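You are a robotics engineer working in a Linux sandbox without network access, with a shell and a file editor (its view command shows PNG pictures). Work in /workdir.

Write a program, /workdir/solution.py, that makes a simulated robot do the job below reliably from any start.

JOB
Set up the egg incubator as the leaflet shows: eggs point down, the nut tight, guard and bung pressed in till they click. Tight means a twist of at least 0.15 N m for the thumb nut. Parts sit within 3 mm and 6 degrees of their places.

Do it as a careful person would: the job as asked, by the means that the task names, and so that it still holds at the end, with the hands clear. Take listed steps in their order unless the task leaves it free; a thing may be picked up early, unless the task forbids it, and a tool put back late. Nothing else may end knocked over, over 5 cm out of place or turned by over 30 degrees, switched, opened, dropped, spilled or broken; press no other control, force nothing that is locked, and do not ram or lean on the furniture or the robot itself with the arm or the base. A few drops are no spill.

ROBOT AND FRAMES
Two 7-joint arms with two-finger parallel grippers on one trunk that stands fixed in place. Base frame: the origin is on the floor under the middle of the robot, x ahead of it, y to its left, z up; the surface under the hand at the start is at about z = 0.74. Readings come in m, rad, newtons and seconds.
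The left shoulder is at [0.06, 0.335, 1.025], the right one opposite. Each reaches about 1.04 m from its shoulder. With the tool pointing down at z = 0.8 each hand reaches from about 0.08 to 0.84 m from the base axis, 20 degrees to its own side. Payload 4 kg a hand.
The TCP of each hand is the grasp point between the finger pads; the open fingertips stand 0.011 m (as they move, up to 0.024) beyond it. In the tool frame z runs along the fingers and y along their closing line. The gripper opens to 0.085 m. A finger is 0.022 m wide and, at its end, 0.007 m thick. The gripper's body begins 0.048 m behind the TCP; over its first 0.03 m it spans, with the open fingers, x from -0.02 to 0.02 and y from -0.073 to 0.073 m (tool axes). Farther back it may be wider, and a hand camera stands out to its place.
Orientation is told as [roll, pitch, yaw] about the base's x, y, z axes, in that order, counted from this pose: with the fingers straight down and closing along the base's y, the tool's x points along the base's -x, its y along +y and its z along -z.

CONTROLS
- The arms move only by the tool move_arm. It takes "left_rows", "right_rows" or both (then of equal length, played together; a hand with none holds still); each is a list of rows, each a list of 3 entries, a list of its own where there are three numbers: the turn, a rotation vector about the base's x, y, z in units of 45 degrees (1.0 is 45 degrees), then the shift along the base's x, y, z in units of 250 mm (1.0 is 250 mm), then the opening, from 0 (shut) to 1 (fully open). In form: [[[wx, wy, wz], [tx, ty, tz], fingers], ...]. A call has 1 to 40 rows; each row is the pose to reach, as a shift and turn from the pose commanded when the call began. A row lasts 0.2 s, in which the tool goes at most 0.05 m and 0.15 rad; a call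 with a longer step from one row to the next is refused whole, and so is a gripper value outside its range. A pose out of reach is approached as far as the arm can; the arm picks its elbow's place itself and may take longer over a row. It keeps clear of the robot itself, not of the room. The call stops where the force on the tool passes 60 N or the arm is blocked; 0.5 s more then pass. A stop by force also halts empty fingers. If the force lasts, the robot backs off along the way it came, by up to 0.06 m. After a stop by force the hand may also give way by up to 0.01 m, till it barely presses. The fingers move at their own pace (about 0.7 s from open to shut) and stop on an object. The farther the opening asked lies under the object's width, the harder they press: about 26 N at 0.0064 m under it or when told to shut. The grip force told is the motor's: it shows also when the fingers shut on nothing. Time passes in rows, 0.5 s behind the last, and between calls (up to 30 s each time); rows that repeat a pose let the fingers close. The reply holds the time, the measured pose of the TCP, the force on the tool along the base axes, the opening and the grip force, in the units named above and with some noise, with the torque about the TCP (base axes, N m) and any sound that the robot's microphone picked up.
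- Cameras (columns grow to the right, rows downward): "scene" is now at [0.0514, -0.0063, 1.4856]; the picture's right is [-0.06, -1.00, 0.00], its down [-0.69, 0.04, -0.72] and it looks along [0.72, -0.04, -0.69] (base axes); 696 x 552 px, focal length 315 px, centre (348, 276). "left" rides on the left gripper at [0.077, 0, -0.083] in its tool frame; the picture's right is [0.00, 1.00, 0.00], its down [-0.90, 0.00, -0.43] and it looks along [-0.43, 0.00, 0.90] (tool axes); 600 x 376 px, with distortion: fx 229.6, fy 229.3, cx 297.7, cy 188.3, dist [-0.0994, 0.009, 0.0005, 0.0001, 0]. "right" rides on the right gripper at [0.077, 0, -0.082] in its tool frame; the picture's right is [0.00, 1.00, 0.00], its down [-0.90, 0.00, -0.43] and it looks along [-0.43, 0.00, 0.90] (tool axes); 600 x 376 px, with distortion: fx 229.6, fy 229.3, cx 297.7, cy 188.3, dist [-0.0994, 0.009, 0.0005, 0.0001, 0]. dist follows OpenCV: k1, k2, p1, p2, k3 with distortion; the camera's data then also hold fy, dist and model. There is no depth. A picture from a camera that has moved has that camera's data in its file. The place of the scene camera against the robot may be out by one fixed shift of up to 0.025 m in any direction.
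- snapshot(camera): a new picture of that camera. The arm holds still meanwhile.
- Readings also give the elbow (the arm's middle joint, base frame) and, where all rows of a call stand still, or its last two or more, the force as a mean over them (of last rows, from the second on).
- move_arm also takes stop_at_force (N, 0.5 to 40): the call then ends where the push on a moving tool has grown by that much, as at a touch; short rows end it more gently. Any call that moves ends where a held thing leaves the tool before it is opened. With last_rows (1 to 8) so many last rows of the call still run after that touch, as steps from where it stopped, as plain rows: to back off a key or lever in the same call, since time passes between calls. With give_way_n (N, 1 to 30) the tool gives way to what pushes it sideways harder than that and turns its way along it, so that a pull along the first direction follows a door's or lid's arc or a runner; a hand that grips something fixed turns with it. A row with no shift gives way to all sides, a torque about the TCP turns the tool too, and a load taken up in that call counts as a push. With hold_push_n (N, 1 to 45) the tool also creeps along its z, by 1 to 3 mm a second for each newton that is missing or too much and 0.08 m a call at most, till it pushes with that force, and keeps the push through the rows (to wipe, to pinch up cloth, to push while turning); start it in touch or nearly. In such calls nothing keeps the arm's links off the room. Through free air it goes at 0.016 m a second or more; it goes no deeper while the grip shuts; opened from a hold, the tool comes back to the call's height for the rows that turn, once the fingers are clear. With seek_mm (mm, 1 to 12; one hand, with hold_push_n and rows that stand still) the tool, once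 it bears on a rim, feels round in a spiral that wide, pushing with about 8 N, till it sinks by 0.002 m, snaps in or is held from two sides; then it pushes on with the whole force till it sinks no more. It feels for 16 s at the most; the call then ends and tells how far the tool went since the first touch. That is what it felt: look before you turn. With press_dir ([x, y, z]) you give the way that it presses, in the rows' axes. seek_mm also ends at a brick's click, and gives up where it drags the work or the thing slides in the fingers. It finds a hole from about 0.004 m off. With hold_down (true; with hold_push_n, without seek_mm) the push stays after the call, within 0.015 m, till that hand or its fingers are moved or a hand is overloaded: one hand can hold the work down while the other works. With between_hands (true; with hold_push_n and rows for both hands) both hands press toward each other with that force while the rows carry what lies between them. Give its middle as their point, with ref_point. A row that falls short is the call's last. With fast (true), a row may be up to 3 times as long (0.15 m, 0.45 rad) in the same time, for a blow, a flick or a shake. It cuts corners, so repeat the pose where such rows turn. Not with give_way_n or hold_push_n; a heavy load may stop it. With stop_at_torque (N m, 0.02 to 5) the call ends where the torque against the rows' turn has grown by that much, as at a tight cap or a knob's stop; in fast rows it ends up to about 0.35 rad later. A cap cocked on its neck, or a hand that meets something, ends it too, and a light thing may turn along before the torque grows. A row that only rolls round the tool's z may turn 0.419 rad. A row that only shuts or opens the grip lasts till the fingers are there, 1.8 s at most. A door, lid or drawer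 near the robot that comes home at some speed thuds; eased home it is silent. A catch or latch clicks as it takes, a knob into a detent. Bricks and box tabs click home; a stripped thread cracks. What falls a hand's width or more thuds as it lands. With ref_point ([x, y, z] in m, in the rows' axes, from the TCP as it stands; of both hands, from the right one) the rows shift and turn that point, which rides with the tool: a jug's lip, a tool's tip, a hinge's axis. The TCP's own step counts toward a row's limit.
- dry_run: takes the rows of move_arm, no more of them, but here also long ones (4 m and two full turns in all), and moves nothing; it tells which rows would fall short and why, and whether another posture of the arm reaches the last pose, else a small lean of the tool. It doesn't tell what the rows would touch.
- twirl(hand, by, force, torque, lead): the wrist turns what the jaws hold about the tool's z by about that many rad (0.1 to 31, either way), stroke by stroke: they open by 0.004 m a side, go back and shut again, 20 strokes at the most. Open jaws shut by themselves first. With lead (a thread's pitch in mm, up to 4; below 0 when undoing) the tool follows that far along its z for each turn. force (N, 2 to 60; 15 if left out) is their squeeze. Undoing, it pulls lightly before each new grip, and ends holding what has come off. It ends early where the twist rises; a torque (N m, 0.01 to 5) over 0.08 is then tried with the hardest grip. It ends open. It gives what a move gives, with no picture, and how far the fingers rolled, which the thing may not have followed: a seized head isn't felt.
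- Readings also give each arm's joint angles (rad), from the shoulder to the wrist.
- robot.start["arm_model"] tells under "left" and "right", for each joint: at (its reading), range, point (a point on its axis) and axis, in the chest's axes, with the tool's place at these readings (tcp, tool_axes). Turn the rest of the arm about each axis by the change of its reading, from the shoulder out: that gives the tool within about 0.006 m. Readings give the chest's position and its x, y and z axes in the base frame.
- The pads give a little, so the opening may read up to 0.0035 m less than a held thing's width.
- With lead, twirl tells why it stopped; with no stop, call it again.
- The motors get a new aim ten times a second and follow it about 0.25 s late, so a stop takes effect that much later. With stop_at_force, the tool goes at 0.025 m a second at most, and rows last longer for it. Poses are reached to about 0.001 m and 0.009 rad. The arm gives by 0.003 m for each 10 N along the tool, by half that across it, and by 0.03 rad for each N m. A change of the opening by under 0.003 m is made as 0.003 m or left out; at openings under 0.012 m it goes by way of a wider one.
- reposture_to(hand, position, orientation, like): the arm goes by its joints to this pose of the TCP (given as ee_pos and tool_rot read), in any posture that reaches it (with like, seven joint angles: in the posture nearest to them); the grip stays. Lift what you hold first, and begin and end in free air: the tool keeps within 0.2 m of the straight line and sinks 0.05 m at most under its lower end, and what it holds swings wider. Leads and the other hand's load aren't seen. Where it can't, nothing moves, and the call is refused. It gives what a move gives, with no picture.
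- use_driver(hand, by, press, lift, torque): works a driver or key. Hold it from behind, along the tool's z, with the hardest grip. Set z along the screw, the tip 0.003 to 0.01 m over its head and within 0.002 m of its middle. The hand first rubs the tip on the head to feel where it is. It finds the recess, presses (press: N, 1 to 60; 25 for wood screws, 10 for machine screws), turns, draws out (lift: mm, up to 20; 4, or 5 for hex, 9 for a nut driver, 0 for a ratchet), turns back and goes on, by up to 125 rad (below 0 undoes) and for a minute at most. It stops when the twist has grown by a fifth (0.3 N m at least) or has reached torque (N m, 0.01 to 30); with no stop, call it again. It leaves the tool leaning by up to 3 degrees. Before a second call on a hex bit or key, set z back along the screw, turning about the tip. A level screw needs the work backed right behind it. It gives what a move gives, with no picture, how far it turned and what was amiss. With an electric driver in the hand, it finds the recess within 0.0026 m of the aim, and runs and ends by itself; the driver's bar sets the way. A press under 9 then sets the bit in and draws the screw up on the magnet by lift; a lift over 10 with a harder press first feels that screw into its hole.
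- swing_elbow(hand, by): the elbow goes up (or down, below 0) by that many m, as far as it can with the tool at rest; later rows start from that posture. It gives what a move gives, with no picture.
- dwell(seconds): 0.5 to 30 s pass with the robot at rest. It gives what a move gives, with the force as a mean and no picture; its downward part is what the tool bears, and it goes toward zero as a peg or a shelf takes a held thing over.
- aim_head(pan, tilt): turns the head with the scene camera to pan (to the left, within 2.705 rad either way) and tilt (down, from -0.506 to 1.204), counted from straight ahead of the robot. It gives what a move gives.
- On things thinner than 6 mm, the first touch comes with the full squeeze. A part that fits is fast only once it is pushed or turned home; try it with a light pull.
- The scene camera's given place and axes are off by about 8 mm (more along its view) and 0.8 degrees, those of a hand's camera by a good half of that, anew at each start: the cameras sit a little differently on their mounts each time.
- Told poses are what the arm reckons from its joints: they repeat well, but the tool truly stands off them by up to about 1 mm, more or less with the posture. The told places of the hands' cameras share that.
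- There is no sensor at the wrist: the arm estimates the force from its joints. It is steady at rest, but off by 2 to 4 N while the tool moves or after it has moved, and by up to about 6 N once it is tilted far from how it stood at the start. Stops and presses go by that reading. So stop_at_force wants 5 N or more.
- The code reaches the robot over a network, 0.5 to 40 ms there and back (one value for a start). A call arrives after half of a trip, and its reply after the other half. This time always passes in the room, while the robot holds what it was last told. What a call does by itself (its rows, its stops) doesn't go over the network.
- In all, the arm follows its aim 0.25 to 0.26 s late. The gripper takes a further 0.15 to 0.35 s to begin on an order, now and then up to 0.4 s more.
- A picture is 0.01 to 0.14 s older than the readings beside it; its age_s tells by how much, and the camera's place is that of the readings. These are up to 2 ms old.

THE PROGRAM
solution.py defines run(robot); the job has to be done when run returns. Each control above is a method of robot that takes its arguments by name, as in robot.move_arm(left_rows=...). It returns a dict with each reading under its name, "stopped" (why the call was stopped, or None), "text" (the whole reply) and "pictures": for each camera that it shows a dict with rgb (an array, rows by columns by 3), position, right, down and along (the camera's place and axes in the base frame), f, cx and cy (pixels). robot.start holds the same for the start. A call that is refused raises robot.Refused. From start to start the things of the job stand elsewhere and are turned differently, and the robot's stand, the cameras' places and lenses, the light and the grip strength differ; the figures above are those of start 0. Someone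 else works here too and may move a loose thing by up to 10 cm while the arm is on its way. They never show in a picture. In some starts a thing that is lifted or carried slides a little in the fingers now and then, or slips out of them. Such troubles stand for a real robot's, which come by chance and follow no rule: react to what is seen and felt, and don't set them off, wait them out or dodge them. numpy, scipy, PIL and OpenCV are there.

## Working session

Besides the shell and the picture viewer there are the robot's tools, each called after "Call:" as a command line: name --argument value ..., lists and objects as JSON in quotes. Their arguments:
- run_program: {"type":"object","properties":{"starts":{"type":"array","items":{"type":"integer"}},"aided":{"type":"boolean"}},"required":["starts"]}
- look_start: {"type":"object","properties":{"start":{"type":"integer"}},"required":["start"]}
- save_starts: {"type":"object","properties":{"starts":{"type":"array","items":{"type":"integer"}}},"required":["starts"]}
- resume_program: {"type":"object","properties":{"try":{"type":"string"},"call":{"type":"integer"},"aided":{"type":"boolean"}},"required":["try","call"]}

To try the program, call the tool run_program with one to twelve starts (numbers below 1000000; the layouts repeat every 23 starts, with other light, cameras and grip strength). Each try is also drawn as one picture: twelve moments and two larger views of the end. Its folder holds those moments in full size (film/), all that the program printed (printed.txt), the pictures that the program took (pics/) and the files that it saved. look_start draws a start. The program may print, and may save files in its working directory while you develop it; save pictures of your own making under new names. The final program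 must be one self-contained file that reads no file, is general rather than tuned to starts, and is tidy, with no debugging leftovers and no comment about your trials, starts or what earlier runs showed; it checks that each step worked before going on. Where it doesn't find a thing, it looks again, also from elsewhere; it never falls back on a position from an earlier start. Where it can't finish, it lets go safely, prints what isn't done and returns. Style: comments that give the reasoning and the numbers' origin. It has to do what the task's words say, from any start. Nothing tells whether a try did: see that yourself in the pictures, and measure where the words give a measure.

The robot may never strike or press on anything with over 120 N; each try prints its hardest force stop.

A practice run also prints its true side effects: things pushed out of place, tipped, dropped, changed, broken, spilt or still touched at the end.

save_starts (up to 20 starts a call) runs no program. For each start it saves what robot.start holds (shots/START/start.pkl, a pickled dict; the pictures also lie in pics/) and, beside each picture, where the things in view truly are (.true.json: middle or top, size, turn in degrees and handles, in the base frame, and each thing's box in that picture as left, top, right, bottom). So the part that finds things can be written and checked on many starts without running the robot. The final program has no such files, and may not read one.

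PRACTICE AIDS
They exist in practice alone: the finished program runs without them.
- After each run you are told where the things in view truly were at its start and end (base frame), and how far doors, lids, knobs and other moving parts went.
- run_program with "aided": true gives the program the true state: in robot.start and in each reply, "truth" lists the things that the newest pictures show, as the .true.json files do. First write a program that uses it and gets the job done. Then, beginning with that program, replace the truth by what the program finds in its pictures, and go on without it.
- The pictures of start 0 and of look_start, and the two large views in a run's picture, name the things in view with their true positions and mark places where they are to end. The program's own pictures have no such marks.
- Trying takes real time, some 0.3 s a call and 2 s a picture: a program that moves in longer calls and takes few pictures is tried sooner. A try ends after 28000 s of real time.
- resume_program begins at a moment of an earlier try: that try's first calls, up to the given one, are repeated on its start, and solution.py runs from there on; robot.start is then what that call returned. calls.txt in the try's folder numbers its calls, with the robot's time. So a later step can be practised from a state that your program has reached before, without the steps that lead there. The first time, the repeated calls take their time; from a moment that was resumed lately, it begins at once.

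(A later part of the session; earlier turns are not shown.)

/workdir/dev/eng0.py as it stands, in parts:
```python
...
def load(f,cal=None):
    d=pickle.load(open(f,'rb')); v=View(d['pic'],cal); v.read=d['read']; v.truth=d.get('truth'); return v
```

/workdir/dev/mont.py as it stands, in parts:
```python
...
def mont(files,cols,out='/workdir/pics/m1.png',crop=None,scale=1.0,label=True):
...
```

```bash
cd /workdir && cat solution.py && cat dev/tv.py && cat dev/lib0.py && cat dev/mont.py && cat dev/eng0.py && cat tab.py
```

```text
import numpy as np, cv2, pickle, time
from scipy.spatial.transform import Rotation as Rot
R0=np.diag([-1.,1.,-1.])
def rpy(r,p,y): return Rot.from_euler('xyz',[r,p,y]).as_matrix()@R0
def D(yaw=0,pitch=0,roll=0): return rpy(np.radians(roll),np.radians(pitch),np.radians(yaw))
class Bot:
    def __init__(s,robot):
        s.r=robot; s.last=robot.start; s.grip={h:min(1,robot.start[h+'_opening']/0.085) for h in('left','right')}; s.n=0
    def pos(s,h): return np.array(s.last[h+'_ee_pos'])
    def rot(s,h): return rpy(*s.last[h+'_tool_rot'])
    def call(s,name,**kw):
        s.last=getattr(s.r,name)(**kw); 
        return s.last
    def show(s,h,tag=''):
        L=s.last
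        snd=[l for l in L['text'].split('\n') if not l.startswith(('left_','right_','chest','head','t:','left joints','right joints'))]
        print(tag,'t',L['t'],L[h+'_ee_pos'],'F',L[h+'_force'],'M',L[h+'_moment'],'op',L[h+'_opening'],L[h+'_grip_force'],'stop',L['stopped'],snd)
    def move(s,h,p=None,R=None,g=None,step=0.04,astep=0.13,hold=0,**kw):
        if g is not None: s.grip[h]=g
        while True:
            p0,Ra=s.pos(h),s.rot(h)
            d=np.zeros(3) if p is None else np.array(p)-p0
            w=np.zeros(3) if R is None else Rot.from_matrix(R@Ra.T).as_rotvec()
            n=int(max(1,np.ceil(np.linalg.norm(d)/step),np.ceil(np.linalg.norm(w)/astep)))
            m=min(n,40-hold)
            rows=[[list(w*k/n/(np.pi/4)),list(d*k/n/0.25),s.grip[h]] for k in range(1,m+1)]
            rows+=[rows[-1]]*hold
            s.call('move_arm',**{h+'_rows':rows},**kw)
            if m==n or s.last['stopped']: return s.last
    def snap(s,c,name=None):
        r=s.r.snapshot(camera=c); p=r['pictures'][c]
        if name:
            cv2.imwrite(name+'.png',p['rgb'][:,:,::-1])
            pickle.dump({'pic':p,'read':{k:v for k,v in s.last.items() if k!='pictures'},'truth':r.get('truth')},open(name+'.pkl','wb'))
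        return p
    def look(s,h,target,dist,R,name=None):
        cam=np.array([0.077,0,-0.083]); al=np.array([-0.433,0,0.901])
        p=np.array(target)-R@al*dist-R@cam
        s.move(h,p,R); s.show(h,name or '')
        return s.snap(h,name)

    def tr(s,name):
        T=s.r.snapshot(camera='scene')['truth']; T=T['things'] if isinstance(T,dict) else T
        print('   truth',[(t['centre'],t['yaw'],t['tilt']) for t in T if t['name']==name])
def tip(w): return min(0.024,0.011+0.05715*(np.sqrt(1-((w/2-0.005)/0.05715)**2)-0.755))
def B(x,y,z):
    a=np.radians(-92.83); return np.array([0.60055+np.cos(a)*x-np.sin(a)*y,0.0434+np.sin(a)*x+np.cos(a)*y,0.74+z])
Z=np.array([0,0,1.])
def pick(b,h,p,w,R,name,under=0.006,extra=0.016,up=0.12):
    p=np.array(p)+Z*tip(w)
    b.move(h,p+Z*up,R,g=(w+extra)/0.085); b.move(h,p+Z*0.04,R,hold=2); b.snap(h,name+'_pre'); b.move(h,p,R,step=0.02,hold=2); b.show(h,name+' down')
    b.move(h,g=(w-under)/0.085); b.show(h,name+' grip'); b.snap(h,name+'_grip')
    b.move(h,p+Z*up,R,hold=3); b.show(h,name+' up'); b.snap(h,name+'_up')
def put(b,h,p,w,R,name,above=0.02,up=0.07,F=8):
    p=np.array(p)+Z*tip(w)
    b.move(h,p+Z*up,R); b.move(h,p+Z*above,R,hold=2); b.move(h,p+Z*above,R,hold=2); b.show(h,name+' over'); b.snap(h,name+'_over')
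    b.move(h,p-Z*0.004,R,step=0.002,stop_at_force=F); b.show(h,name+' put, want z %.4f'%p[2])
def rel(b,h,w,name,up=0.08):
    b.move(h,g=(w+0.008)/0.085); b.move(h,b.pos(h)+Z*up,hold=1); b.snap(h,name+'_after')
SH={'left':np.array([0.06,0.335,1.025]),'right':np.array([0.06,-0.335,1.025])}
def wrap(a): return (a+np.pi)%(2*np.pi)-np.pi
def go(b,h,p,yaw,pitch=0,g=1):
    yaw,pitch=np.radians([yaw,pitch]); p=np.array(p); p0=b.pos(h); R0_=b.rot(h)
    y0=np.arctan2(-R0_[0,1],R0_[1,1]); t0=b.last[h+'_tool_rot'][1]
    az=lambda q: np.arctan2(q[1]-SH[h][1],q[0]-SH[h][0])
    sg=1 if h=='right' else -1
    dy=wrap(yaw-y0); tw=sg*b.last[h+'_joint angles'][6]+dy-(az(p)-az(p0))
    if abs(tw)>np.pi: dy-=np.sign(tw)*2*np.pi
    n=int(max(1,np.ceil(np.linalg.norm(p-p0)/0.045),np.ceil(np.hypot(dy,pitch-t0)/0.13)))
    P=[(p0+(p-p0)*k/n,rpy(0,t0+(pitch-t0)*k/n,y0+dy*k/n)) for k in range(1,n+1)]; P+=[P[-1]]
    for i in range(0,len(P),20):
        p0=b.pos(h); R0_=b.rot(h)
        b.call('move_arm',**{h+'_rows':[[list(Rot.from_matrix(R@R0_.T).as_rotvec()/(np.pi/4)),list((q-p0)/.25),g] for q,R in P[i:i+20]]})
    if 'reach' in b.last['text']: b.show(h,'SHORT %s'%p)
def run(robot):
    b=Bot(robot)
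    T={t['name']:t for t in robot.start['truth']}
    c=np.array(T['incubator base']['centre'])
    go(b,'left',[0.30,0.52,1.03],60); 
    for h,sg,poses in(('right',-1,[(0.42,-0.45,0.98,-50,10),(0.64,-0.55,0.96,-60,0),(0.71,-0.33,0.96,-35,-5),(0.64,-0.12,0.98,-15,0),(0.42,-0.13,0.98,-5,10)]),
                       ('left',1,[(0.45,0.36,0.98,40,10),(0.69,0.33,0.98,35,-5),(0.64,0.10,0.98,15,0),(0.42,0.10,0.98,5,10)])):
        b.call('swing_elbow',hand=h,by=0.1)
        for i,q in enumerate(poses):
            go(b,h,q[:3],*q[3:]); b.snap(h,f's{h[0]}{i}'); print(h,b.last[h+'_joint angles'])
        az=np.arctan2(c[1]-SH[h][1],c[0]-0.06)
        for i,da in enumerate((40,130,220)):
            yaw=np.degrees(az)+sg*da; R=D(yaw); 
            p=np.array([c[0],c[1],0.87])-R[:,0]*0.01
            d=p[:2]-SH[h][:2]; L=np.linalg.norm(d); p[:2]=SH[h][:2]+d*min(1,0.68/L)
            go(b,h,p,yaw); b.snap(h,f'c{h[0]}{i}'); print(h,b.last[h+'_joint angles'])
        go(b,h,b.pos(h)+Z*0.1,yaw)
        go(b,h,[0.30,0.52*sg,1.03],60*sg)
    b.snap('scene','scene')
    if robot.start['left_ee_pos'][0]==0.5281:
        for i,(yaw,g) in enumerate([(90,1),(90,0.55),(180,1),(90,0.2)]):
            go(b,'left',[0.45,0.13,0.95],yaw+90,g=g)
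            if i==0:
                go(b,'right',[0.45,-0.25,1.0],90); b.move('right',[0.45,-0.07,1.05],D(90,-65))
            b.snap('right',f'hand{i}')
import sys,glob,pickle,time,json
sys.path.insert(0,'/workdir'); sys.path.insert(0,'/workdir/dev')
exec(open('/workdir/src/p1_shapes.py').read()+open('/workdir/src/p2_vision.py').read())
from lib0 import rpy
from mont import mont
NAME={'incubator base':'base','water pot':'pot','egg plate':'plate','hatching egg':'egg','incubator cover':'cover','thermometer':'thermometer','pot guard':'guard','thumb nut':'nut','filler bung':'bung','egg stand':'stand','thermometer block':'block','leaflet':'leaflet'}
def ldv(f,cam,h):
    d=pickle.load(open(f,'rb')); r=d['read']; v=View(d['pic'],cam,rpy(*r[h+'_tool_rot']),np.array(r[h+'_ee_pos']),r[h+'_opening']); v.truth=d['truth']; return v
def boxc(t):
    H={'base':32,'pot':18,'plate':17,'egg':27.7,'cover':44,'thermometer':23.5,'guard':12.5,'nut':11,'bung':10,'stand':15,'block':15,'leaflet':0}[t.kind]; return t.at(0,0,H)
def cmp(t,T):
    c=[x for x in T if NAME[x['name']]==t.kind]
    if not c: return f'{t.kind}:{t.score:.2f} ?'
    x=min(c,key=lambda x:np.linalg.norm(x['centre']-boxc(t))); e=(boxc(t)-x['centre'])*1e3
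    s=f"{t.kind}:{t.score:.2f}({e[0]:.0f},{e[1]:.0f},{e[2]:.0f}"
    if t.kind in('base','plate','cover','stand'): s+=f",y{wrap(t.yaw-x['yaw']*DEG)/DEG:.0f}"
    if abs(t.tilt/DEG-x['tilt'])>3 or x['tilt']>3: s+=f",t{t.tilt/DEG:.0f}/{x['tilt']}"
    return s+')'
def overlay(v,things,sc=2):
    im=cv2.resize(v.rgb[:,:,::-1],None,fx=sc,fy=sc,interpolation=cv2.INTER_CUBIC)
    for t in things:
        if not t.shape.outlines: continue
        e=Edges(v,t,things)
        if not len(e.uv): continue
        o,w=e.measure(2); g=w*np.exp(-.5*(o/.9)**2)*e.colour_match()
        for p,k in zip((e.uv+.5)*sc-.5,g): cv2.circle(im,(int(p[0]*16),int(p[1]*16)),12,(0,255,0) if k>.5 else (255,0,255),-1,cv2.LINE_AA,4)
    return im
if __name__=='__main__':
  for d in sorted(glob.glob('/workdir/runs/008_*/')):
    V=[]; T={}; t0=time.time()
    for h in('right','left'):
        cam=Camera(); S=[ldv(f,cam,h) for f in sorted(glob.glob(d+f's{h[0]}?.pkl'))]; C=[ldv(f,cam,h) for f in sorted(glob.glob(d+f'c{h[0]}?.pkl'))]
        learn_table_colour(S)
        for v in S+C:
            for x in v.truth: T[tuple(x['centre'])]=x
        ENOUGH['base']=0.05
        b=search('base',S,[])[0]; s0=cmp(b,T.values())
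        fit(b,C+best_views(S,b.middle,2),[],(14,10,6,4,2.5,1.5),calibrate=True); cam.calibrated=True
        print(h,s0,cmp(b,T.values()),(cam.mount*1e3).round(1),[round(rate(b.copy(),[v]),2) for v in C]); V+=S+C
    things=[b]+find_leaflet(V); print('leaflet',things[-1].p.round(3),round(things[-1].yaw/DEG),'t',round(time.time()-t0,1))
    for k,n in(('plate',1),('cover',1),('stand',1),('pot',1),('guard',1),('nut',1),('bung',1),('egg',6),('block',1),('thermometer',1)):
        t0=time.time(); f=search(k,V,things,n); things+=f; print('  ',k,' '.join(cmp(t,T.values()) for t in f),f'[{time.time()-t0:.1f}s]',end='')
    print()
    if 'start8' in d: mont([overlay(V[i],things,1.5) for i in(1,3,5,10)],2)
import numpy as np, cv2, pickle, time
from scipy.spatial.transform import Rotation as Rot
R0=np.diag([-1.,1.,-1.])
def rpy(r,p,y): return Rot.from_euler('xyz',[r,p,y]).as_matrix()@R0
def D(yaw=0,pitch=0,roll=0): return rpy(np.radians(roll),np.radians(pitch),np.radians(yaw))
class Bot:
    def __init__(s,robot):
        s.r=robot; s.last=robot.start; s.grip={h:min(1,robot.start[h+'_opening']/0.085) for h in('left','right')}; s.n=0
    def pos(s,h): return np.array(s.last[h+'_ee_pos'])
    def rot(s,h): return rpy(*s.last[h+'_tool_rot'])
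    def call(s,name,**kw):
        s.last=getattr(s.r,name)(**kw); 
        return s.last
    def show(s,h,tag=''):
        L=s.last
        snd=[l for l in L['text'].split('\n') if not l.startswith(('left_','right_','chest','head','t:','left joints','right joints'))]
        print(tag,'t',L['t'],L[h+'_ee_pos'],'F',L[h+'_force'],'M',L[h+'_moment'],'op',L[h+'_opening'],L[h+'_grip_force'],'stop',L['stopped'],snd)
    def move(s,h,p=None,R=None,g=None,step=0.04,astep=0.13,hold=0,**kw):
        if g is not None: s.grip[h]=g
        while True:
            p0,Ra=s.pos(h),s.rot(h)
            d=np.zeros(3) if p is None else np.array(p)-p0
            w=np.zeros(3) if R is None else Rot.from_matrix(R@Ra.T).as_rotvec()
            n=int(max(1,np.ceil(np.linalg.norm(d)/step),np.ceil(np.linalg.norm(w)/astep)))
            m=min(n,40-hold)
            rows=[[list(w*k/n/(np.pi/4)),list(d*k/n/0.25),s.grip[h]] for k in range(1,m+1)]
            rows+=[rows[-1]]*hold
            s.call('move_arm',**{h+'_rows':rows},**kw)
            if m==n or s.last['stopped']: return s.last
    def snap(s,c,name=None):
        r=s.r.snapshot(camera=c); p=r['pictures'][c]
        if name:
            cv2.imwrite(name+'.png',p['rgb'][:,:,::-1])
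            pickle.dump({'pic':p,'read':{k:v for k,v in s.last.items() if k!='pictures'},'truth':r.get('truth')},open(name+'.pkl','wb'))
        return p
    def look(s,h,target,dist,R,name=None):
        cam=np.array([0.077,0,-0.083]); al=np.array([-0.433,0,0.901])
        p=np.array(target)-R@al*dist-R@cam
        s.move(h,p,R); s.show(h,name or '')
        return s.snap(h,name)

    def tr(s,name):
        T=s.r.snapshot(camera='scene')['truth']; T=T['things'] if isinstance(T,dict) else T
        print('   truth',[(t['centre'],t['yaw'],t['tilt']) for t in T if t['name']==name])
def tip(w): return min(0.024,0.011+0.05715*(np.sqrt(1-((w/2-0.005)/0.05715)**2)-0.755))
def B(x,y,z):
    a=np.radians(-92.83); return np.array([0.60055+np.cos(a)*x-np.sin(a)*y,0.0434+np.sin(a)*x+np.cos(a)*y,0.74+z])
Z=np.array([0,0,1.])
def pick(b,h,p,w,R,name,under=0.006,extra=0.016,up=0.12):
    p=np.array(p)+Z*tip(w)
    b.move(h,p+Z*up,R,g=(w+extra)/0.085); b.move(h,p+Z*0.04,R,hold=2); b.snap(h,name+'_pre'); b.move(h,p,R,step=0.02,hold=2); b.show(h,name+' down')
    b.move(h,g=(w-under)/0.085); b.show(h,name+' grip'); b.snap(h,name+'_grip')
    b.move(h,p+Z*up,R,hold=3); b.show(h,name+' up'); b.snap(h,name+'_up')
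def put(b,h,p,w,R,name,above=0.02,up=0.07,F=8):
    p=np.array(p)+Z*tip(w)
    b.move(h,p+Z*up,R); b.move(h,p+Z*above,R,hold=2); b.move(h,p+Z*above,R,hold=2); b.show(h,name+' over'); b.snap(h,name+'_over')
    b.move(h,p-Z*0.004,R,step=0.002,stop_at_force=F); b.show(h,name+' put, want z %.4f'%p[2])
def rel(b,h,w,name,up=0.08):
    b.move(h,g=(w+0.008)/0.085); b.move(h,b.pos(h)+Z*up,hold=1); b.snap(h,name+'_after')
import sys,cv2,numpy as np
def mont(files,cols,out='/workdir/pics/m1.png',crop=None,scale=1.0,label=True):
    ims=[]
    for f in files:
        im=cv2.imread(f) if isinstance(f,str) else f
        if crop: im=im[crop[1]:crop[3],crop[0]:crop[2]]
        im=cv2.resize(im,None,fx=scale,fy=scale,interpolation=cv2.INTER_CUBIC if scale>1 else cv2.INTER_AREA)
        if label and isinstance(f,str): cv2.putText(im,f.split('/')[-1][:-4],(3,14),0,0.5,(255,255,0),1)
        ims.append(im)
    H=max(i.shape[0] for i in ims);W=max(i.shape[1] for i in ims)
    ims=[cv2.copyMakeBorder(i,0,H-i.shape[0],0,W-i.shape[1],0) for i in ims]
    while len(ims)%cols: ims.append(ims[0]*0)
    cv2.imwrite(out,np.vstack([np.hstack(ims[i:i+cols]) for i in range(0,len(ims),cols)]))
if __name__=='__main__':
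    mont(sys.argv[4:],int(sys.argv[1]),scale=float(sys.argv[2]),crop=None if sys.argv[3]=='-' else [int(x) for x in sys.argv[3].split(',')])
import numpy as np, cv2, pickle
from scipy.spatial.transform import Rotation as Rot
from scipy.ndimage import map_coordinates
class View:
    def __init__(s,pic,cal=None):
        s.rgb=pic['rgb']; s.img=s.rgb.astype(np.float32)
        R=np.array([pic['right'],pic['down'],pic['along']]).T
        u,_,vt=np.linalg.svd(R); s.R0=u@vt; s.c0=np.array(pic['position'],float)
        s.f=np.array([pic['f'],pic.get('fy',pic['f'])]); s.pp=np.array([pic['cx'],pic['cy']]); s.dist=np.array(pic.get('dist',[0]*5),float)
        s.set(np.zeros(6) if cal is None else cal)
    def set(s,cal):
        s.R=s.R0@Rot.from_rotvec(cal[3:6]).as_matrix(); s.c=s.c0+s.R0@cal[:3]
        s.df=cal[6] if len(cal)>6 else 0; s.dpp=cal[7:9] if len(cal)>7 else 0; s.dk=cal[9] if len(cal)>9 else 0
    def project(s,P):
        Q=(P-s.c)@s.R; x=Q[...,0]/Q[...,2]; y=Q[...,1]/Q[...,2]
        k1,k2,p1,p2,k3=s.dist; k1=k1+s.dk; r2=x*x+y*y; g=1+r2*(k1+r2*(k2+r2*k3))
        return np.stack([x*g+2*p1*x*y+p2*(r2+2*x*x),y*g+p1*(r2+2*y*y)+2*p2*x*y],-1)*s.f*(1+s.df)+s.pp+s.dpp
    def ray(s,uv):
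        K=np.array([[s.f[0],0,s.pp[0]],[0,s.f[1],s.pp[1]],[0,0,1]])
        n=cv2.undistortPointsIter(np.array(uv,float).reshape(-1,1,2),K,s.dist,None,None,(3,50,1e-9))[:,0]
        return np.c_[n,np.ones(len(n))]@s.R.T
    def on(s,uv,z):
        d=s.ray(uv); return s.c+d*((z-s.c[2])/d[:,2])[:,None]
    def ortho(s,z,cx,cy,yaw,w,h,res):
        a,b=np.meshgrid((np.arange(int(w/res))+.5)*res-w/2,h/2-(np.arange(int(h/res))+.5)*res)
        c,n=np.cos(yaw),np.sin(yaw)
        uv=s.project(np.stack([cx+c*a-n*b,cy+n*a+c*b,a*0+z],-1)).astype(np.float32)
        return cv2.remap(s.rgb,uv[...,0],uv[...,1],cv2.INTER_CUBIC)
def load(f,cal=None):
    d=pickle.load(open(f,'rb')); v=View(d['pic'],cal); v.read=d['read']; v.truth=d.get('truth'); return v
import json,glob,pickle,sys
import numpy as np
def truth(i):
    out={}
    for c in ['scene','left','right']:
        for t in json.load(open(f'/workdir/shots/{i}/pics/000_{c}.true.json'))['things']:
            out[(t['name'],tuple(t['centre']))]=t
    return list(out.values())
if __name__=='__main__':
  for i in range(23):
    T=truth(i)
    d=pickle.load(open(f'/workdir/shots/{i}/start.pkl','rb'))
    s=f'{i}: '
    for n in ['incubator base','incubator cover','egg plate','water pot','pot guard','thumb nut','filler bung','thermometer','thermometer block','egg stand']:
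        for t in T:
            if t['name']==n: s+=f"{n.split()[-1][:5]}({t['centre'][0]:.2f},{t['centre'][1]:.2f},{t['yaw']:.0f}"+(f",t{t['tilt']}" if t['tilt'] else '')+") "
    print(s)
    print('     eggs',' '.join(f"({t['centre'][0]:.2f},{t['centre'][1]:.2f},{t['centre'][2]:.3f},t{t['tilt']})" for t in T if t['name']=='hatching egg'), set(t['foot_top_z'][0] for t in T))
```

View /workdir/start0/pics/000_scene.png

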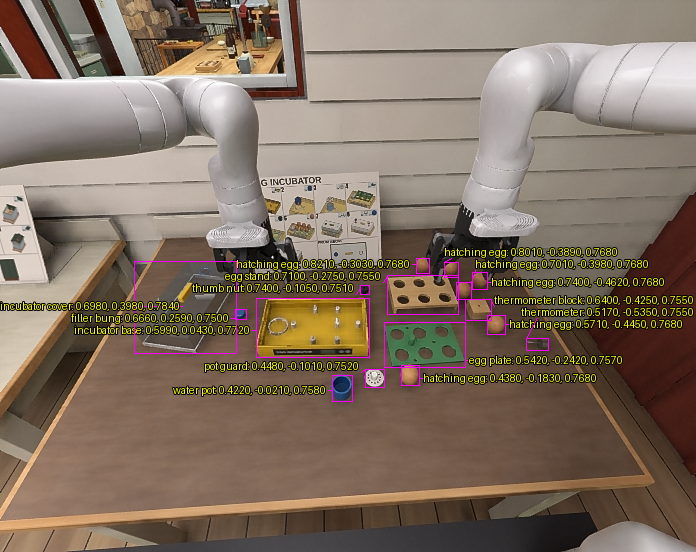

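```bash
cd /workdir && python3 tab.py; cat shots/0/pics/000_scene.true.json | head -c 2500; ls pics runs/007_start0 runs/007_start0/pics | head -80
```

```text
0: base(0.60,0.04,-93) cover(0.70,0.40,168) plate(0.54,-0.24,-89) pot(0.42,-0.02,25) guard(0.45,-0.10,0) nut(0.74,-0.10,-82) bung(0.67,0.26,-178) therm(0.52,-0.54,-11,t90) block(0.64,-0.42,-90) stand(0.71,-0.28,-90) 
     eggs (0.70,-0.40,0.768,t0) (0.82,-0.30,0.768,t0) (0.80,-0.39,0.768,t0) (0.74,-0.46,0.768,t0) (0.44,-0.18,0.768,t0) (0.57,-0.45,0.768,t0) {0.74}
1: base(0.51,0.10,-3) cover(0.63,0.46,-34) plate(0.39,-0.30,-21) pot(0.34,0.23,-90) guard(0.63,0.25,136) nut(0.70,0.17,-146) bung(0.47,0.23,153) therm(0.60,-0.06,127,t90) block(0.64,-0.38,-90) stand(0.71,-0.23,-90) 
     eggs (0.77,0.07,0.768,t0) (0.71,-0.36,0.768,t0) (0.71,-0.08,0.768,t0) (0.79,-0.35,0.768,t0) (0.53,-0.04,0.768,t0) (0.48,-0.11,0.768,t0) {0.74}
2: base(0.50,-0.16,-171) cover(0.79,0.24,-173) plate(0.52,-0.35,177) pot(0.51,0.07,-112) guard(0.69,0.00,-1) nut(0.55,0.14,21) bung(0.73,0.06,171) therm(0.84,-0.39,95,t90) block(0.64,-0.53,-90) stand(0.71,-0.38,-90) 
     eggs (0.72,-0.26,0.768,t0) (0.73,-0.57,0.768,t0) (0.75,-0.50,0.768,t0) (0.76,-0.15,0.768,t0) (0.68,-0.38,0.780,t0) (0.56,-0.54,0.768,t0) {0.74, 0.752}
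3: base(0.54,-0.10,3) cover(0.72,0.29,-155) plate(0.53,-0.38,-81) pot(0.70,0.13,96) guard(0.47,0.05,36) nut(0.56,0.07,116) bung(0.70,0.04,-134) therm(0.63,-0.61,22,t90) block(0.69,-0.53,-90) stand(0.74,-0.39,-93) 
     eggs (0.77,-0.33,0.780,t0) (0.83,-0.23,0.768,t0) (0.81,-0.46,0.768,t0) (0.79,-0.54,0.768,t0) (0.59,-0.54,0.768,t0) (0.76,-0.23,0.768,t0) {0.74, 0.752}
4: base(0.58,-0.05,-91) cover(0.52,0.33,102) plate(0.56,-0.33,-86) pot(0.42,0.02,-34) guard(0.38,-0.06,-51) nut(0.45,-0.08,-174) bung(0.76,0.11,172) therm(0.51,-0.56,100,t90) block(0.64,-0.47,-90) stand(0.71,-0.33,-90) 
     eggs (0.81,-0.32,0.768,t0) (0.44,-0.20,0.768,t0) (0.74,-0.12,0.768,t0) (0.67,-0.54,0.768,t0) (0.55,-0.48,0.768,t0) (0.79,-0.47,0.768,t0) {0.74}
5: base(0.58,0.05,-90) cover(0.56,0.45,34) plate(0.42,-0.30,-82) pot(0.40,0.23,77) guard(0.61,0.26,-176) nut(0.46,0.13,-121) bung(0.77,0.17,-161) therm(0.83,-0.26,-77,t90) stand(0.71,-0.23,-91) 
     eggs (0.79,-0.34,0.768,t0) (0.74,-0.23,0.780,t0) (0.63,-0.27,0.768,t0) (0.73,-0.06,0.768,t0) (0.44,-0.11,0.768,t0) (0.63,-0.14,0.768,t0) {0.74, 0.752}
6: base(0.54,0.01,-89) cover(0.53,0.40,-57) plate(0.39,-0.28,171) pot(0.35,0.12,156) guard(0.68,0.15,-101) nut(0.67,0.21,170) bung(0.73,0.25,-42) therm(0.60,-0.29,-168,t90) stand(0.71,-0.28,-90) 
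     eggs (0.75,0.02,0.768,t0) (0.55,-0.44,0.768,t0) (0.64,-0.49,0.768,t0) (0.73,-0.15,0.768,t0) (0.82,-0.35,0.768,t0) (0.73,-0.06,0.768,t0) {0.74}
7: base(0.58,-0.10,-90) cover(0.63,0.34,-11) plate(0.40,-0.12,93) pot(0.42,0.15,19) guard(0.66,0.15,-122) nut(0.58,0.08,-109) bung(0.73,-0.10,9) therm(0.51,-0.53,-170,t90) block(0.64,-0.53,-90) stand(0.70,-0.36,-95) 
     eggs (0.82,-0.40,0.768,t0) (0.76,-0.20,0.768,t0) (0.55,-0.42,0.768,t0) (0.77,-0.03,0.768,t0) (0.76,-0.48,0.768,t0) (0.56,-0.29,0.768,t0) {0.74}
8: base(0.48,-0.12,-178) cover(0.66,0.26,-35) plate(0.40,-0.40,132) pot(0.70,-0.03,35) guard(0.74,0.04,90) nut(0.57,0.03,-116) bung(0.78,-0.27,39) therm(0.60,-0.28,35,t90) block(0.64,-0.57,-90) stand(0.71,-0.42,-90) 
     eggs (0.71,-0.64,0.760,t79) (0.72,-0.13,0.768,t0) (0.65,-0.65,0.768,t0) (0.77,-0.57,0.759,t79) (0.68,-0.26,0.768,t0) (0.83,-0.48,0.768,t0) {0.74, 0.725, 0.728}
9: base(0.68,-0.11,-169) cover(0.70,0.26,173) plate(0.51,-0.36,14) pot(0.46,0.01,73) guard(0.38,-0.02,112) nut(0.59,0.03,-131) bung(0.53,0.09,93) therm(0.61,-0.52,-117,t90) stand(0.76,-0.38,-90) 
     eggs (0.67,-0.31,0.768,t0) (0.79,-0.38,0.780,t0) (0.77,-0.51,0.768,t0) (0.81,-0.23,0.759,t79) (0.67,-0.59,0.768,t0) (0.76,-0.59,0.768,t0) {0.74, 0.752, 0.728}
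10: base(0.51,-0.10,168) cover(0.59,0.29,51) plate(0.47,-0.56,-99) pot(0.47,0.06,-134) guard(0.59,0.06,-113) nut(0.70,0.02,-132) bung(0.68,0.10,-170) therm(0.87,-0.56,-149,t90) 
     eggs (0.55,-0.27,0.768,t0) (0.66,-0.30,0.768,t0) (0.45,-0.38,0.768,t0) (0.77,-0.33,0.768,t1) (0.75,-0.19,0.768,t0) (0.55,-0.36,0.768,t0) {0.74, 0.739}
11: base(0.51,-0.04,5) cover(0.47,0.41,-113) plate(0.44,-0.27,54) pot(0.71,0.08,5) guard(0.67,0.16,-104) nut(0.52,0.11,-51) bung(0.78,0.16,-176) therm(0.77,-0.10,-50,t90) block(0.64,-0.42,-90) stand(0.71,-0.28,-90) 
     eggs (0.71,-0.41,0.768,t0) (0.79,-0.29,0.768,t0) (0.81,-0.37,0.768,t0) (0.63,-0.20,0.768,t2) (0.70,-0.04,0.768,t0) (0.61,-0.32,0.768,t0) {0.74, 0.739}
12: base(0.59,-0.14,-90) cover(0.69,0.22,-172) plate(0.45,-0.48,13) pot(0.45,-0.10,-106) guard(0.74,-0.19,-37) nut(0.75,-0.26,72) bung(0.48,0.04,149) therm(0.60,-0.56,-33,t90) stand(0.71,-0.42,-90) 
     eggs (0.77,-0.07,0.768,t0) (0.71,-0.56,0.768,t0) (0.81,-0.47,0.768,t0) (0.46,-0.32,0.768,t0) (0.62,-0.43,0.768,t0) (0.82,-0.54,0.768,t0) {0.74}
13: base(0.51,-0.16,98) cover(0.58,0.27,4) plate(0.53,-0.43,-83) pot(0.50,0.04,-26) guard(0.71,0.09,53) nut(0.66,-0.01,-167) bung(0.59,0.06,-135) therm(0.77,-0.18,101,t90) stand(0.71,-0.42,-90) 
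     eggs (0.73,-0.57,0.768,t0) (0.57,-0.58,0.768,t0) (0.80,-0.54,0.768,t0) (0.68,-0.29,0.768,t0) (0.81,-0.46,0.768,t0) (0.69,-0.23,0.768,t0) {0.74}
14: base(0.58,-0.01,-94) cover(0.56,0.37,26) plate(0.47,-0.35,130) pot(0.70,0.20,162) guard(0.43,0.19,49) nut(0.70,-0.03,110) bung(0.61,0.19,-41) therm(0.33,-0.10,-93,t90) block(0.64,-0.42,-90) stand(0.71,-0.29,-84) 
     eggs (0.82,-0.38,0.768,t0) (0.78,-0.02,0.768,t0) (0.73,-0.12,0.768,t0) (0.70,-0.44,0.768,t0) (0.44,-0.11,0.768,t0) (0.68,-0.35,0.780,t0) {0.74, 0.752}
15: base(0.67,-0.06,99) cover(0.67,0.37,-132) plate(0.42,-0.34,173) pot(0.66,0.14,165) guard(0.51,-0.02,-36) nut(0.42,0.16,-56) bung(0.50,0.13,12) therm(0.93,-0.37,34,t90) 
     eggs (0.51,-0.13,0.768,t0) (0.83,-0.32,0.768,t0) (0.75,-0.39,0.780,t0) (0.43,-0.17,0.768,t0) (0.54,-0.46,0.768,t0) (0.73,-0.50,0.768,t0) {0.74, 0.752}
16: base(0.51,-0.09,1) cover(0.55,0.36,165) plate(0.48,-0.29,-16) pot(0.38,0.05,-10) guard(0.73,0.18,-150) nut(0.51,0.12,-28) bung(0.70,-0.05,112) therm(0.55,-0.57,-60,t90) block(0.64,-0.47,-90) stand(0.71,-0.33,-90) 
     eggs (0.76,-0.44,0.768,t0) (0.82,-0.36,0.768,t0) (0.76,-0.19,0.768,t0) (0.54,-0.45,0.768,t0) (0.68,-0.26,0.780,t1) (0.68,-0.56,0.768,t0) {0.74, 0.752}
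17: base(0.64,0.01,113) cover(0.57,0.44,-21) plate(0.45,-0.28,-71) pot(0.51,0.26,-18) guard(0.34,0.02,-148) nut(0.64,0.21,68) bung(0.81,0.24,98) therm(0.60,-0.36,-98,t2) block(0.60,-0.36,-98) stand(0.71,-0.28,-90) 
     eggs (0.74,-0.40,0.768,t0) (0.80,-0.31,0.768,t0) (0.63,-0.51,0.768,t0) (0.44,-0.06,0.768,t0) (0.54,-0.44,0.768,t0) (0.73,-0.47,0.768,t0) {0.74, 0.744}
18: base(0.41,-0.07,108) cover(0.68,0.30,163) plate(0.47,-0.41,-106) pot(0.39,0.14,94) guard(0.65,0.03,176) nut(0.80,-0.16,120) bung(0.68,0.09,-3) therm(0.54,-0.52,-172,t180) block(0.63,-0.46,-91) stand(0.71,-0.33,-90) 
     eggs (0.73,-0.19,0.768,t0) (0.82,-0.37,0.768,t0) (0.74,-0.45,0.768,t0) (0.60,-0.21,0.768,t0) (0.72,-0.08,0.768,t0) (0.58,-0.10,0.768,t0) {0.74}
19: base(0.44,-0.03,-5) cover(0.63,0.34,-157) plate(0.42,-0.28,-117) pot(0.56,0.17,4) guard(0.68,0.13,-153) nut(0.69,-0.15,-6) bung(0.71,0.06,-64) therm(0.73,-0.60,-112,t90) block(0.64,-0.53,-90) stand(0.71,-0.38,-90) 
     eggs (0.72,0.00,0.768,t0) (0.73,-0.51,0.768,t0) (0.75,-0.22,0.768,t0) (0.57,-0.52,0.768,t0) (0.59,-0.60,0.768,t0) (0.84,-0.39,0.768,t0) {0.74}
20: base(0.58,-0.10,-90) cover(0.61,0.28,-30) plate(0.47,-0.38,164) pot(0.72,0.04,22) guard(0.34,-0.07,126) nut(0.75,0.12,-178) bung(0.53,0.11,-11) therm(0.78,-0.24,-114,t90) block(0.64,-0.53,-90) stand(0.71,-0.38,-90) 
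     eggs (0.47,-0.14,0.768,t0) (0.71,-0.54,0.768,t0) (0.83,-0.37,0.768,t0) (0.56,-0.56,0.768,t0) (0.71,-0.21,0.768,t0) (0.68,-0.44,0.780,t0) {0.74, 0.752}
21: base(0.58,-0.05,-90) cover(0.70,0.35,-21) plate(0.38,-0.30,-87) pot(0.43,-0.04,173) guard(0.48,0.13,-93) nut(0.70,0.12,-97) bung(0.75,0.01,39) therm(0.51,-0.51,83,t90) block(0.64,-0.47,-90) stand(0.71,-0.33,-91) 
     eggs (0.77,-0.08,0.768,t0) (0.83,-0.36,0.768,t0) (0.63,-0.56,0.768,t0) (0.70,-0.12,0.768,t0) (0.76,-0.47,0.768,t0) (0.63,-0.28,0.768,t0) {0.74}
22: base(0.58,-0.13,-91) cover(0.73,0.23,-14) plate(0.45,-0.47,157) pot(0.50,0.14,-10) guard(0.62,0.08,164) nut(0.42,-0.14,131) bung(0.73,-0.07,78) therm(0.60,-0.66,48,t90) stand(0.71,-0.42,-90) 
     eggs (0.78,-0.14,0.768,t0) (0.71,-0.58,0.768,t0) (0.77,-0.29,0.768,t0) (0.44,-0.28,0.768,t0) (0.77,-0.58,0.768,t0) (0.77,-0.22,0.768,t0) {0.74}
{"time_s": 0.0, "things": [{"name": "incubator base", "centre": [0.599, 0.043, 0.772], "size": [0.28, 0.16, 0.064], "yaw": -93.0, "tilt": 0, "foot_top_z": [0.74, 0.804], "box": [256, 298, 369, 357]}, {"name": "water pot", "centre": [0.422, -0.021, 0.758], "size": [0.046, 0.046, 0.036], "yaw": 25.0, "tilt": 0, "foot_top_z": [0.74, 0.776], "box": [332, 375, 352, 401]}, {"name": "egg plate", "centre": [0.542, -0.242, 0.757], "size": [0.186, 0.124, 0.034], "yaw": -89.0, "tilt": 0, "foot_top_z": [0.74, 0.774], "box": [384, 322, 465, 367]}, {"name": "hatching egg", "centre": [0.701, -0.398, 0.768], "size": [0.043, 0.043, 0.055], "yaw": -89.0, "tilt": 0, "foot_top_z": [0.74, 0.795], "box": [456, 282, 471, 299]}, {"name": "hatching egg", "centre": [0.821, -0.303, 0.768], "size": [0.043, 0.043, 0.055], "yaw": 86.0, "tilt": 0, "foot_top_z": [0.74, 0.795], "box": [416, 258, 429, 273]}, {"name": "hatching egg", "centre": [0.801, -0.389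, 0.768], "size": [0.043, 0.043, 0.055], "yaw": 161.0, "tilt": 0, "foot_top_z": [0.74, 0.795], "box": [444, 262, 458, 277]}, {"name": "hatching egg", "centre": [0.74, -0.462, 0.768], "size": [0.043, 0.043, 0.055], "yaw": -101.0, "tilt": 0, "foot_top_z": [0.74, 0.795], "box": [472, 272, 487, 289]}, {"name": "hatching egg", "centre": [0.438, -0.183, 0.768], "size": [0.043, 0.043, 0.055], "yaw": -172.0, "tilt": 0, "foot_top_z": [0.74, 0.795], "box": [401, 365, 419, 385]}, {"name": "hatching egg", "centre": [0.571, -0.445, 0.768], "size": [0.043, 0.043, 0.055], "yaw": 156.0, "tilt": 0, "foot_top_z": [0.74, 0.795], "box": [487, 315, 505, 334]}, {"name": "incubator cover", "centre": [0.698, 0.398, 0.784], "size": [0.27, 0.15, 0.088], "yaw": 168.0, "tilt": 0, "foot_top_z": [0.74, 0.828], "box": [134, 261, 236, 353]}, {"name": "thermometer", "centre": [0.517, -0.535, 0.755], "size": [0.03, 0.03, 0.047], "yaw": -11.0, "tilt": 90, "foot_top_z": [0.74, 0.77], "box": [526, 338, 548, 350]}, {"name": "pot guard", "centre": [0.448, -0.101, 0.752], "size": [0.046, 0.045, 0.025], "yaw": 0.0, "tilt": 0, "foot_top_z": [0.74, 0.765], "box": [365, 369, 384, 387]}, {"name": "thumb nut", "centre": [0.74, -0.105, 0.751], "size": [0.026, 0.026, 0.022], "yaw": -82.0, "tilt": 0, "foot_top_z": [0.74, 0.762], "box": [360, 285, 369, 294]}, {"name": "filler bung", "centre": [0.666, 0.259, 0.75], "size": [0.027, 0.027, 0.02], "yaw": -178.0, "tilt": 0, "foot_top_z": [0.74, 0.76], "box": [235, 309, 246, 319]}, {"name": "egg stand", "centre": [0.71, -0.275, 0.755], "size"pics:
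m1.png
m2.png
z.png

runs/007_start0:
calls.txt
film
film.png
nut_tw.pkl
nut_tw.png
pics
printed.txt
solution.py

runs/007_start0/pics:
102_scene.json
102_scene.png
103_scene.json
103_scene.png
104_scene.json
104_scene.png
105_right.json
105_right.png
```

```bash
cd /workdir && ls runs/006_start0 runs/005_start0 runs/004_start0 runs/003_start0 | tr '\n' ' '; python3 dev/mont.py 3 0.85 - runs/006_start0/{pot_pre,pot_over,guard_over,plate_over,nut_over,egg_up}.png; python3 -c "
import pickle
d=pickle.load(open('shots/0/start.pkl','rb'))
import pprint
pprint.pprint({k:v for k,v in d.items() if k not in('pictures','text')},width=200,compact=True)
"
```

```text
runs/003_start0: calls.txt film film.png leaf0.pkl leaf0.png pics printed.txt solution.py  runs/004_start0: calls.txt film film.png leaf0.pkl leaf0.png leaf1.pkl leaf1.png leaf2.pkl leaf2.png leaf3.pkl leaf3.png leaf4.pkl leaf4.png leaf5.pkl leaf5.png leaf6.pkl leaf6.png pics printed.txt sc.pkl sc.png solution.py  runs/005_start0: base0.pkl base0.png base1.pkl base1.png base2.pkl base2.png base3.pkl base3.png base4.pkl base4.png base5.pkl base5.png base6.pkl base6.png base7.pkl base7.png base8.pkl base8.png base9.pkl base9.png bung0.pkl bung0.png bung1.pkl bung1.png calls.txt cover0.pkl cover0.png cover1.pkl cover1.png cover2.pkl cover2.png cover3.pkl cover3.png cover4.pkl cover4.png cover5.pkl cover5.png egg0.pkl egg0.png egg1.pkl egg1.png egg2.pkl egg2.png film film.png nut0.pkl nut0.png nut1.pkl nut1.png pics plate0.pkl plate0.png plate1.pkl plate1.png plate2.pkl plate2.png plate3.pkl plate3.png plate4.pkl plate4.png pot0.pkl pot0.png pot1.pkl pot1.png pot2.pkl pot2.png pot3.pkl pot3.png pot4.pkl pot4.png printed.txt solution.py therm0.pkl therm0.png therm1.pkl therm1.png therm2.pkl therm2.png therm3.pkl therm3.png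 therm4.pkl therm4.png  runs/006_start0: calls.txt egg_after.pkl egg_after.png egg_grip.pkl egg_grip.png egg_over.pkl egg_over.png egg_pre.pkl egg_pre.png egg_up.pkl egg_up.png film film.png guard_after.pkl guard_after.png guard_grip.pkl guard_grip.png guard_over.pkl guard_over.png guard_pre.pkl guard_pre.png guard_up.pkl guard_up.png nut_grip.pkl nut_grip.png nut_over.pkl nut_over.png nut_pre.pkl nut_pre.png nut_tw.pkl nut_tw.png nut_up.pkl nut_up.png pics plate_after.pkl plate_after.png plate_grip.pkl plate_grip.png plate_over.pkl plate_over.png plate_pre.pkl plate_pre.png plate_up.pkl plate_up.png pot_after.pkl pot_after.png pot_grip.pkl pot_grip.png pot_over.pkl pot_over.png pot_pre.pkl pot_pre.png pot_up.pkl pot_up.png printed.txt solution.py {'arm_model': {'left': {'at': [0.06807, 0.57334, -0.60615, 1.26938, 0.32044, 1.3905, 2.48762],
                        'axis': [[0.0, 0.0, -1.0], [0.068, 0.9977, 0.0], [0.5412, -0.0369, 0.8401], [0.5333, 0.7874, -0.309], [0.7815, -0.5985, -0.1764], [0.6082, 0.7938, 0.0011],
                                 [0.003, -0.001, -1.0]],
                        'point': [[0.06, 0.33, -0.1284], [0.0604, 0.3354, 0.0], [0.1747, 0.334, 0.1767], [0.2851, 0.3212, 0.3554], [0.4446, 0.1914, 0.3206], [0.5273, 0.1279, 0.302],
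                                  [0.5277, 0.1276, 0.1345]],
                        'range': [[-3.05433, 3.05433], [-2.19911, 2.19911], [-3.05433, 3.05433], [0.03491, 2.53073], [-3.05433, 3.05433], [-2.04204, 2.04204], [-3.05433, 3.05433]],
                        'slides': [False, False, False, False, False, False, False],
                        'tcp': [0.5281, 0.1274, -0.0075],
                        'tool_axes': [[-1.0, -0.0003, -0.003], [-0.0002, 1.0, -0.001], [0.003, -0.001, -1.0]]},
               'right': {'at': [-0.50632, 0.4866, -1.08786, 1.46259, 0.43092, 1.44758, 2.55761],
                         'axis': [[0.0, 0.0, 1.0], [0.485, 0.8745, 0.0], [-0.409, 0.2268, -0.8839], [-0.4594, 0.7858, 0.4142], [-0.828, -0.5476, 0.1205], [-0.5517, 0.8341, -0.0004],
                                  [-0.0023, -0.001, 1.0]],
                         'point': [[0.06, -0.33, -0.1284], [0.0574, -0.3347, 0.0], [0.1404, -0.388, 0.186], [0.2235, -0.4307, 0.3745], [0.3931, -0.3116, 0.3521], [0.4807, -0.2534, 0.3393],
                                   [0.481, -0.2531, 0.1718]],
                         'range': [[-3.05433, 3.05433], [-2.19911, 2.19911], [-3.05433, 3.05433], [0.03491, 2.53073], [-3.05433, 3.05433], [-2.04204, 2.04204], [-3.05433, 3.05433]],
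                         'slides': [False, False, False, False, False, False, False],
                         'tcp': [0.4814, -0.2529, 0.0298],
                         'tool_axes': [[-1.0, -0.0004, -0.0023], [-0.0004, 1.0, 0.001], [0.0023, 0.001, -1.0]]}},
 'chest axes': [[1.0, -0.0002, 0.0], [0.0002, 1.0, 0.0], [0.0, 0.0, 1.0]],
 'chest position': [-0.0001, -0.0001, 1.0247],
 'head pan, tilt': [-0.059, 0.768],
 'left_ee_pos': [0.5281, 0.1274, 1.0173],
 'left_elbow': [0.2849, 0.321, 1.38],
 'left_force': [0.0, 0.0, 0.0],
 'left_grip_force': 0.1,
 'left_joint angles': [0.068, 0.574, -0.606, 1.269, 0.321, 1.391, 2.487],
 'left_moment': [0.0, 0.0, 0.0],
 'left_opening': 0.0852,
 'left_tool_rot': [-0.002, -0.003, 0.0],
 'right_ee_pos': [0.4813, -0.2529, 1.0547],
 'right_elbow': [0.2229, -0.431, 1.3991],
 'right_force': [0.0, 0.0, 0.0],
 'right_grip_force': 0.0,
 'right_joint angles': [-0.506, 0.487, -1.087, 1.463, 0.431, 1.447, 2.557],
 'right_moment': [0.0, 0.0, 0.0],
 'right_opening': 0.0852,
 'right_tool_rot': [0.001, -0.002, 0.0],
 'stopped': None,
 't': 0.0}
```

View /workdir/pics/m1.png

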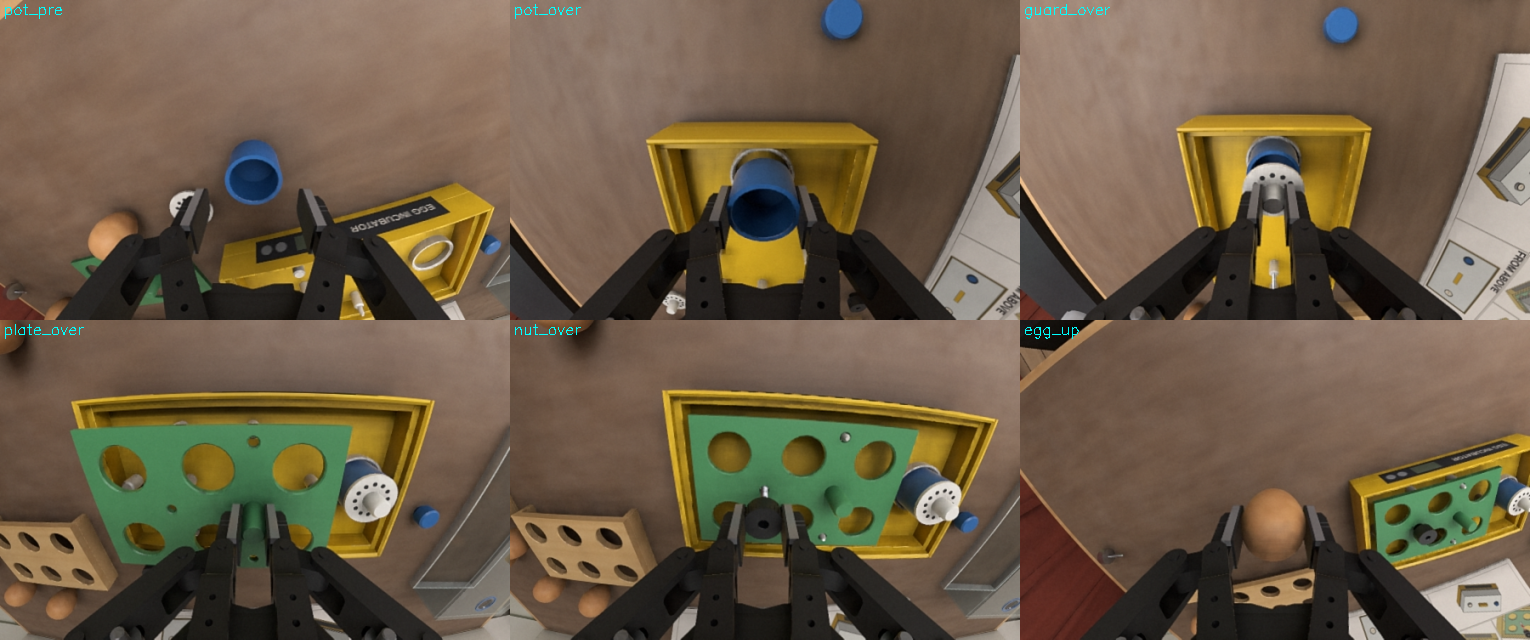

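```bash
cd /workdir && python3 -c "
import sys; sys.path.insert(0,'dev')
from mont import mont
mont(['runs/005_start0/%s.png'%n for n in ('cover2','cover3','cover4','cover5','therm1','bung1')],3,out='pics/m2.png',scale=0.85)
"
```

```text
(no output)
```

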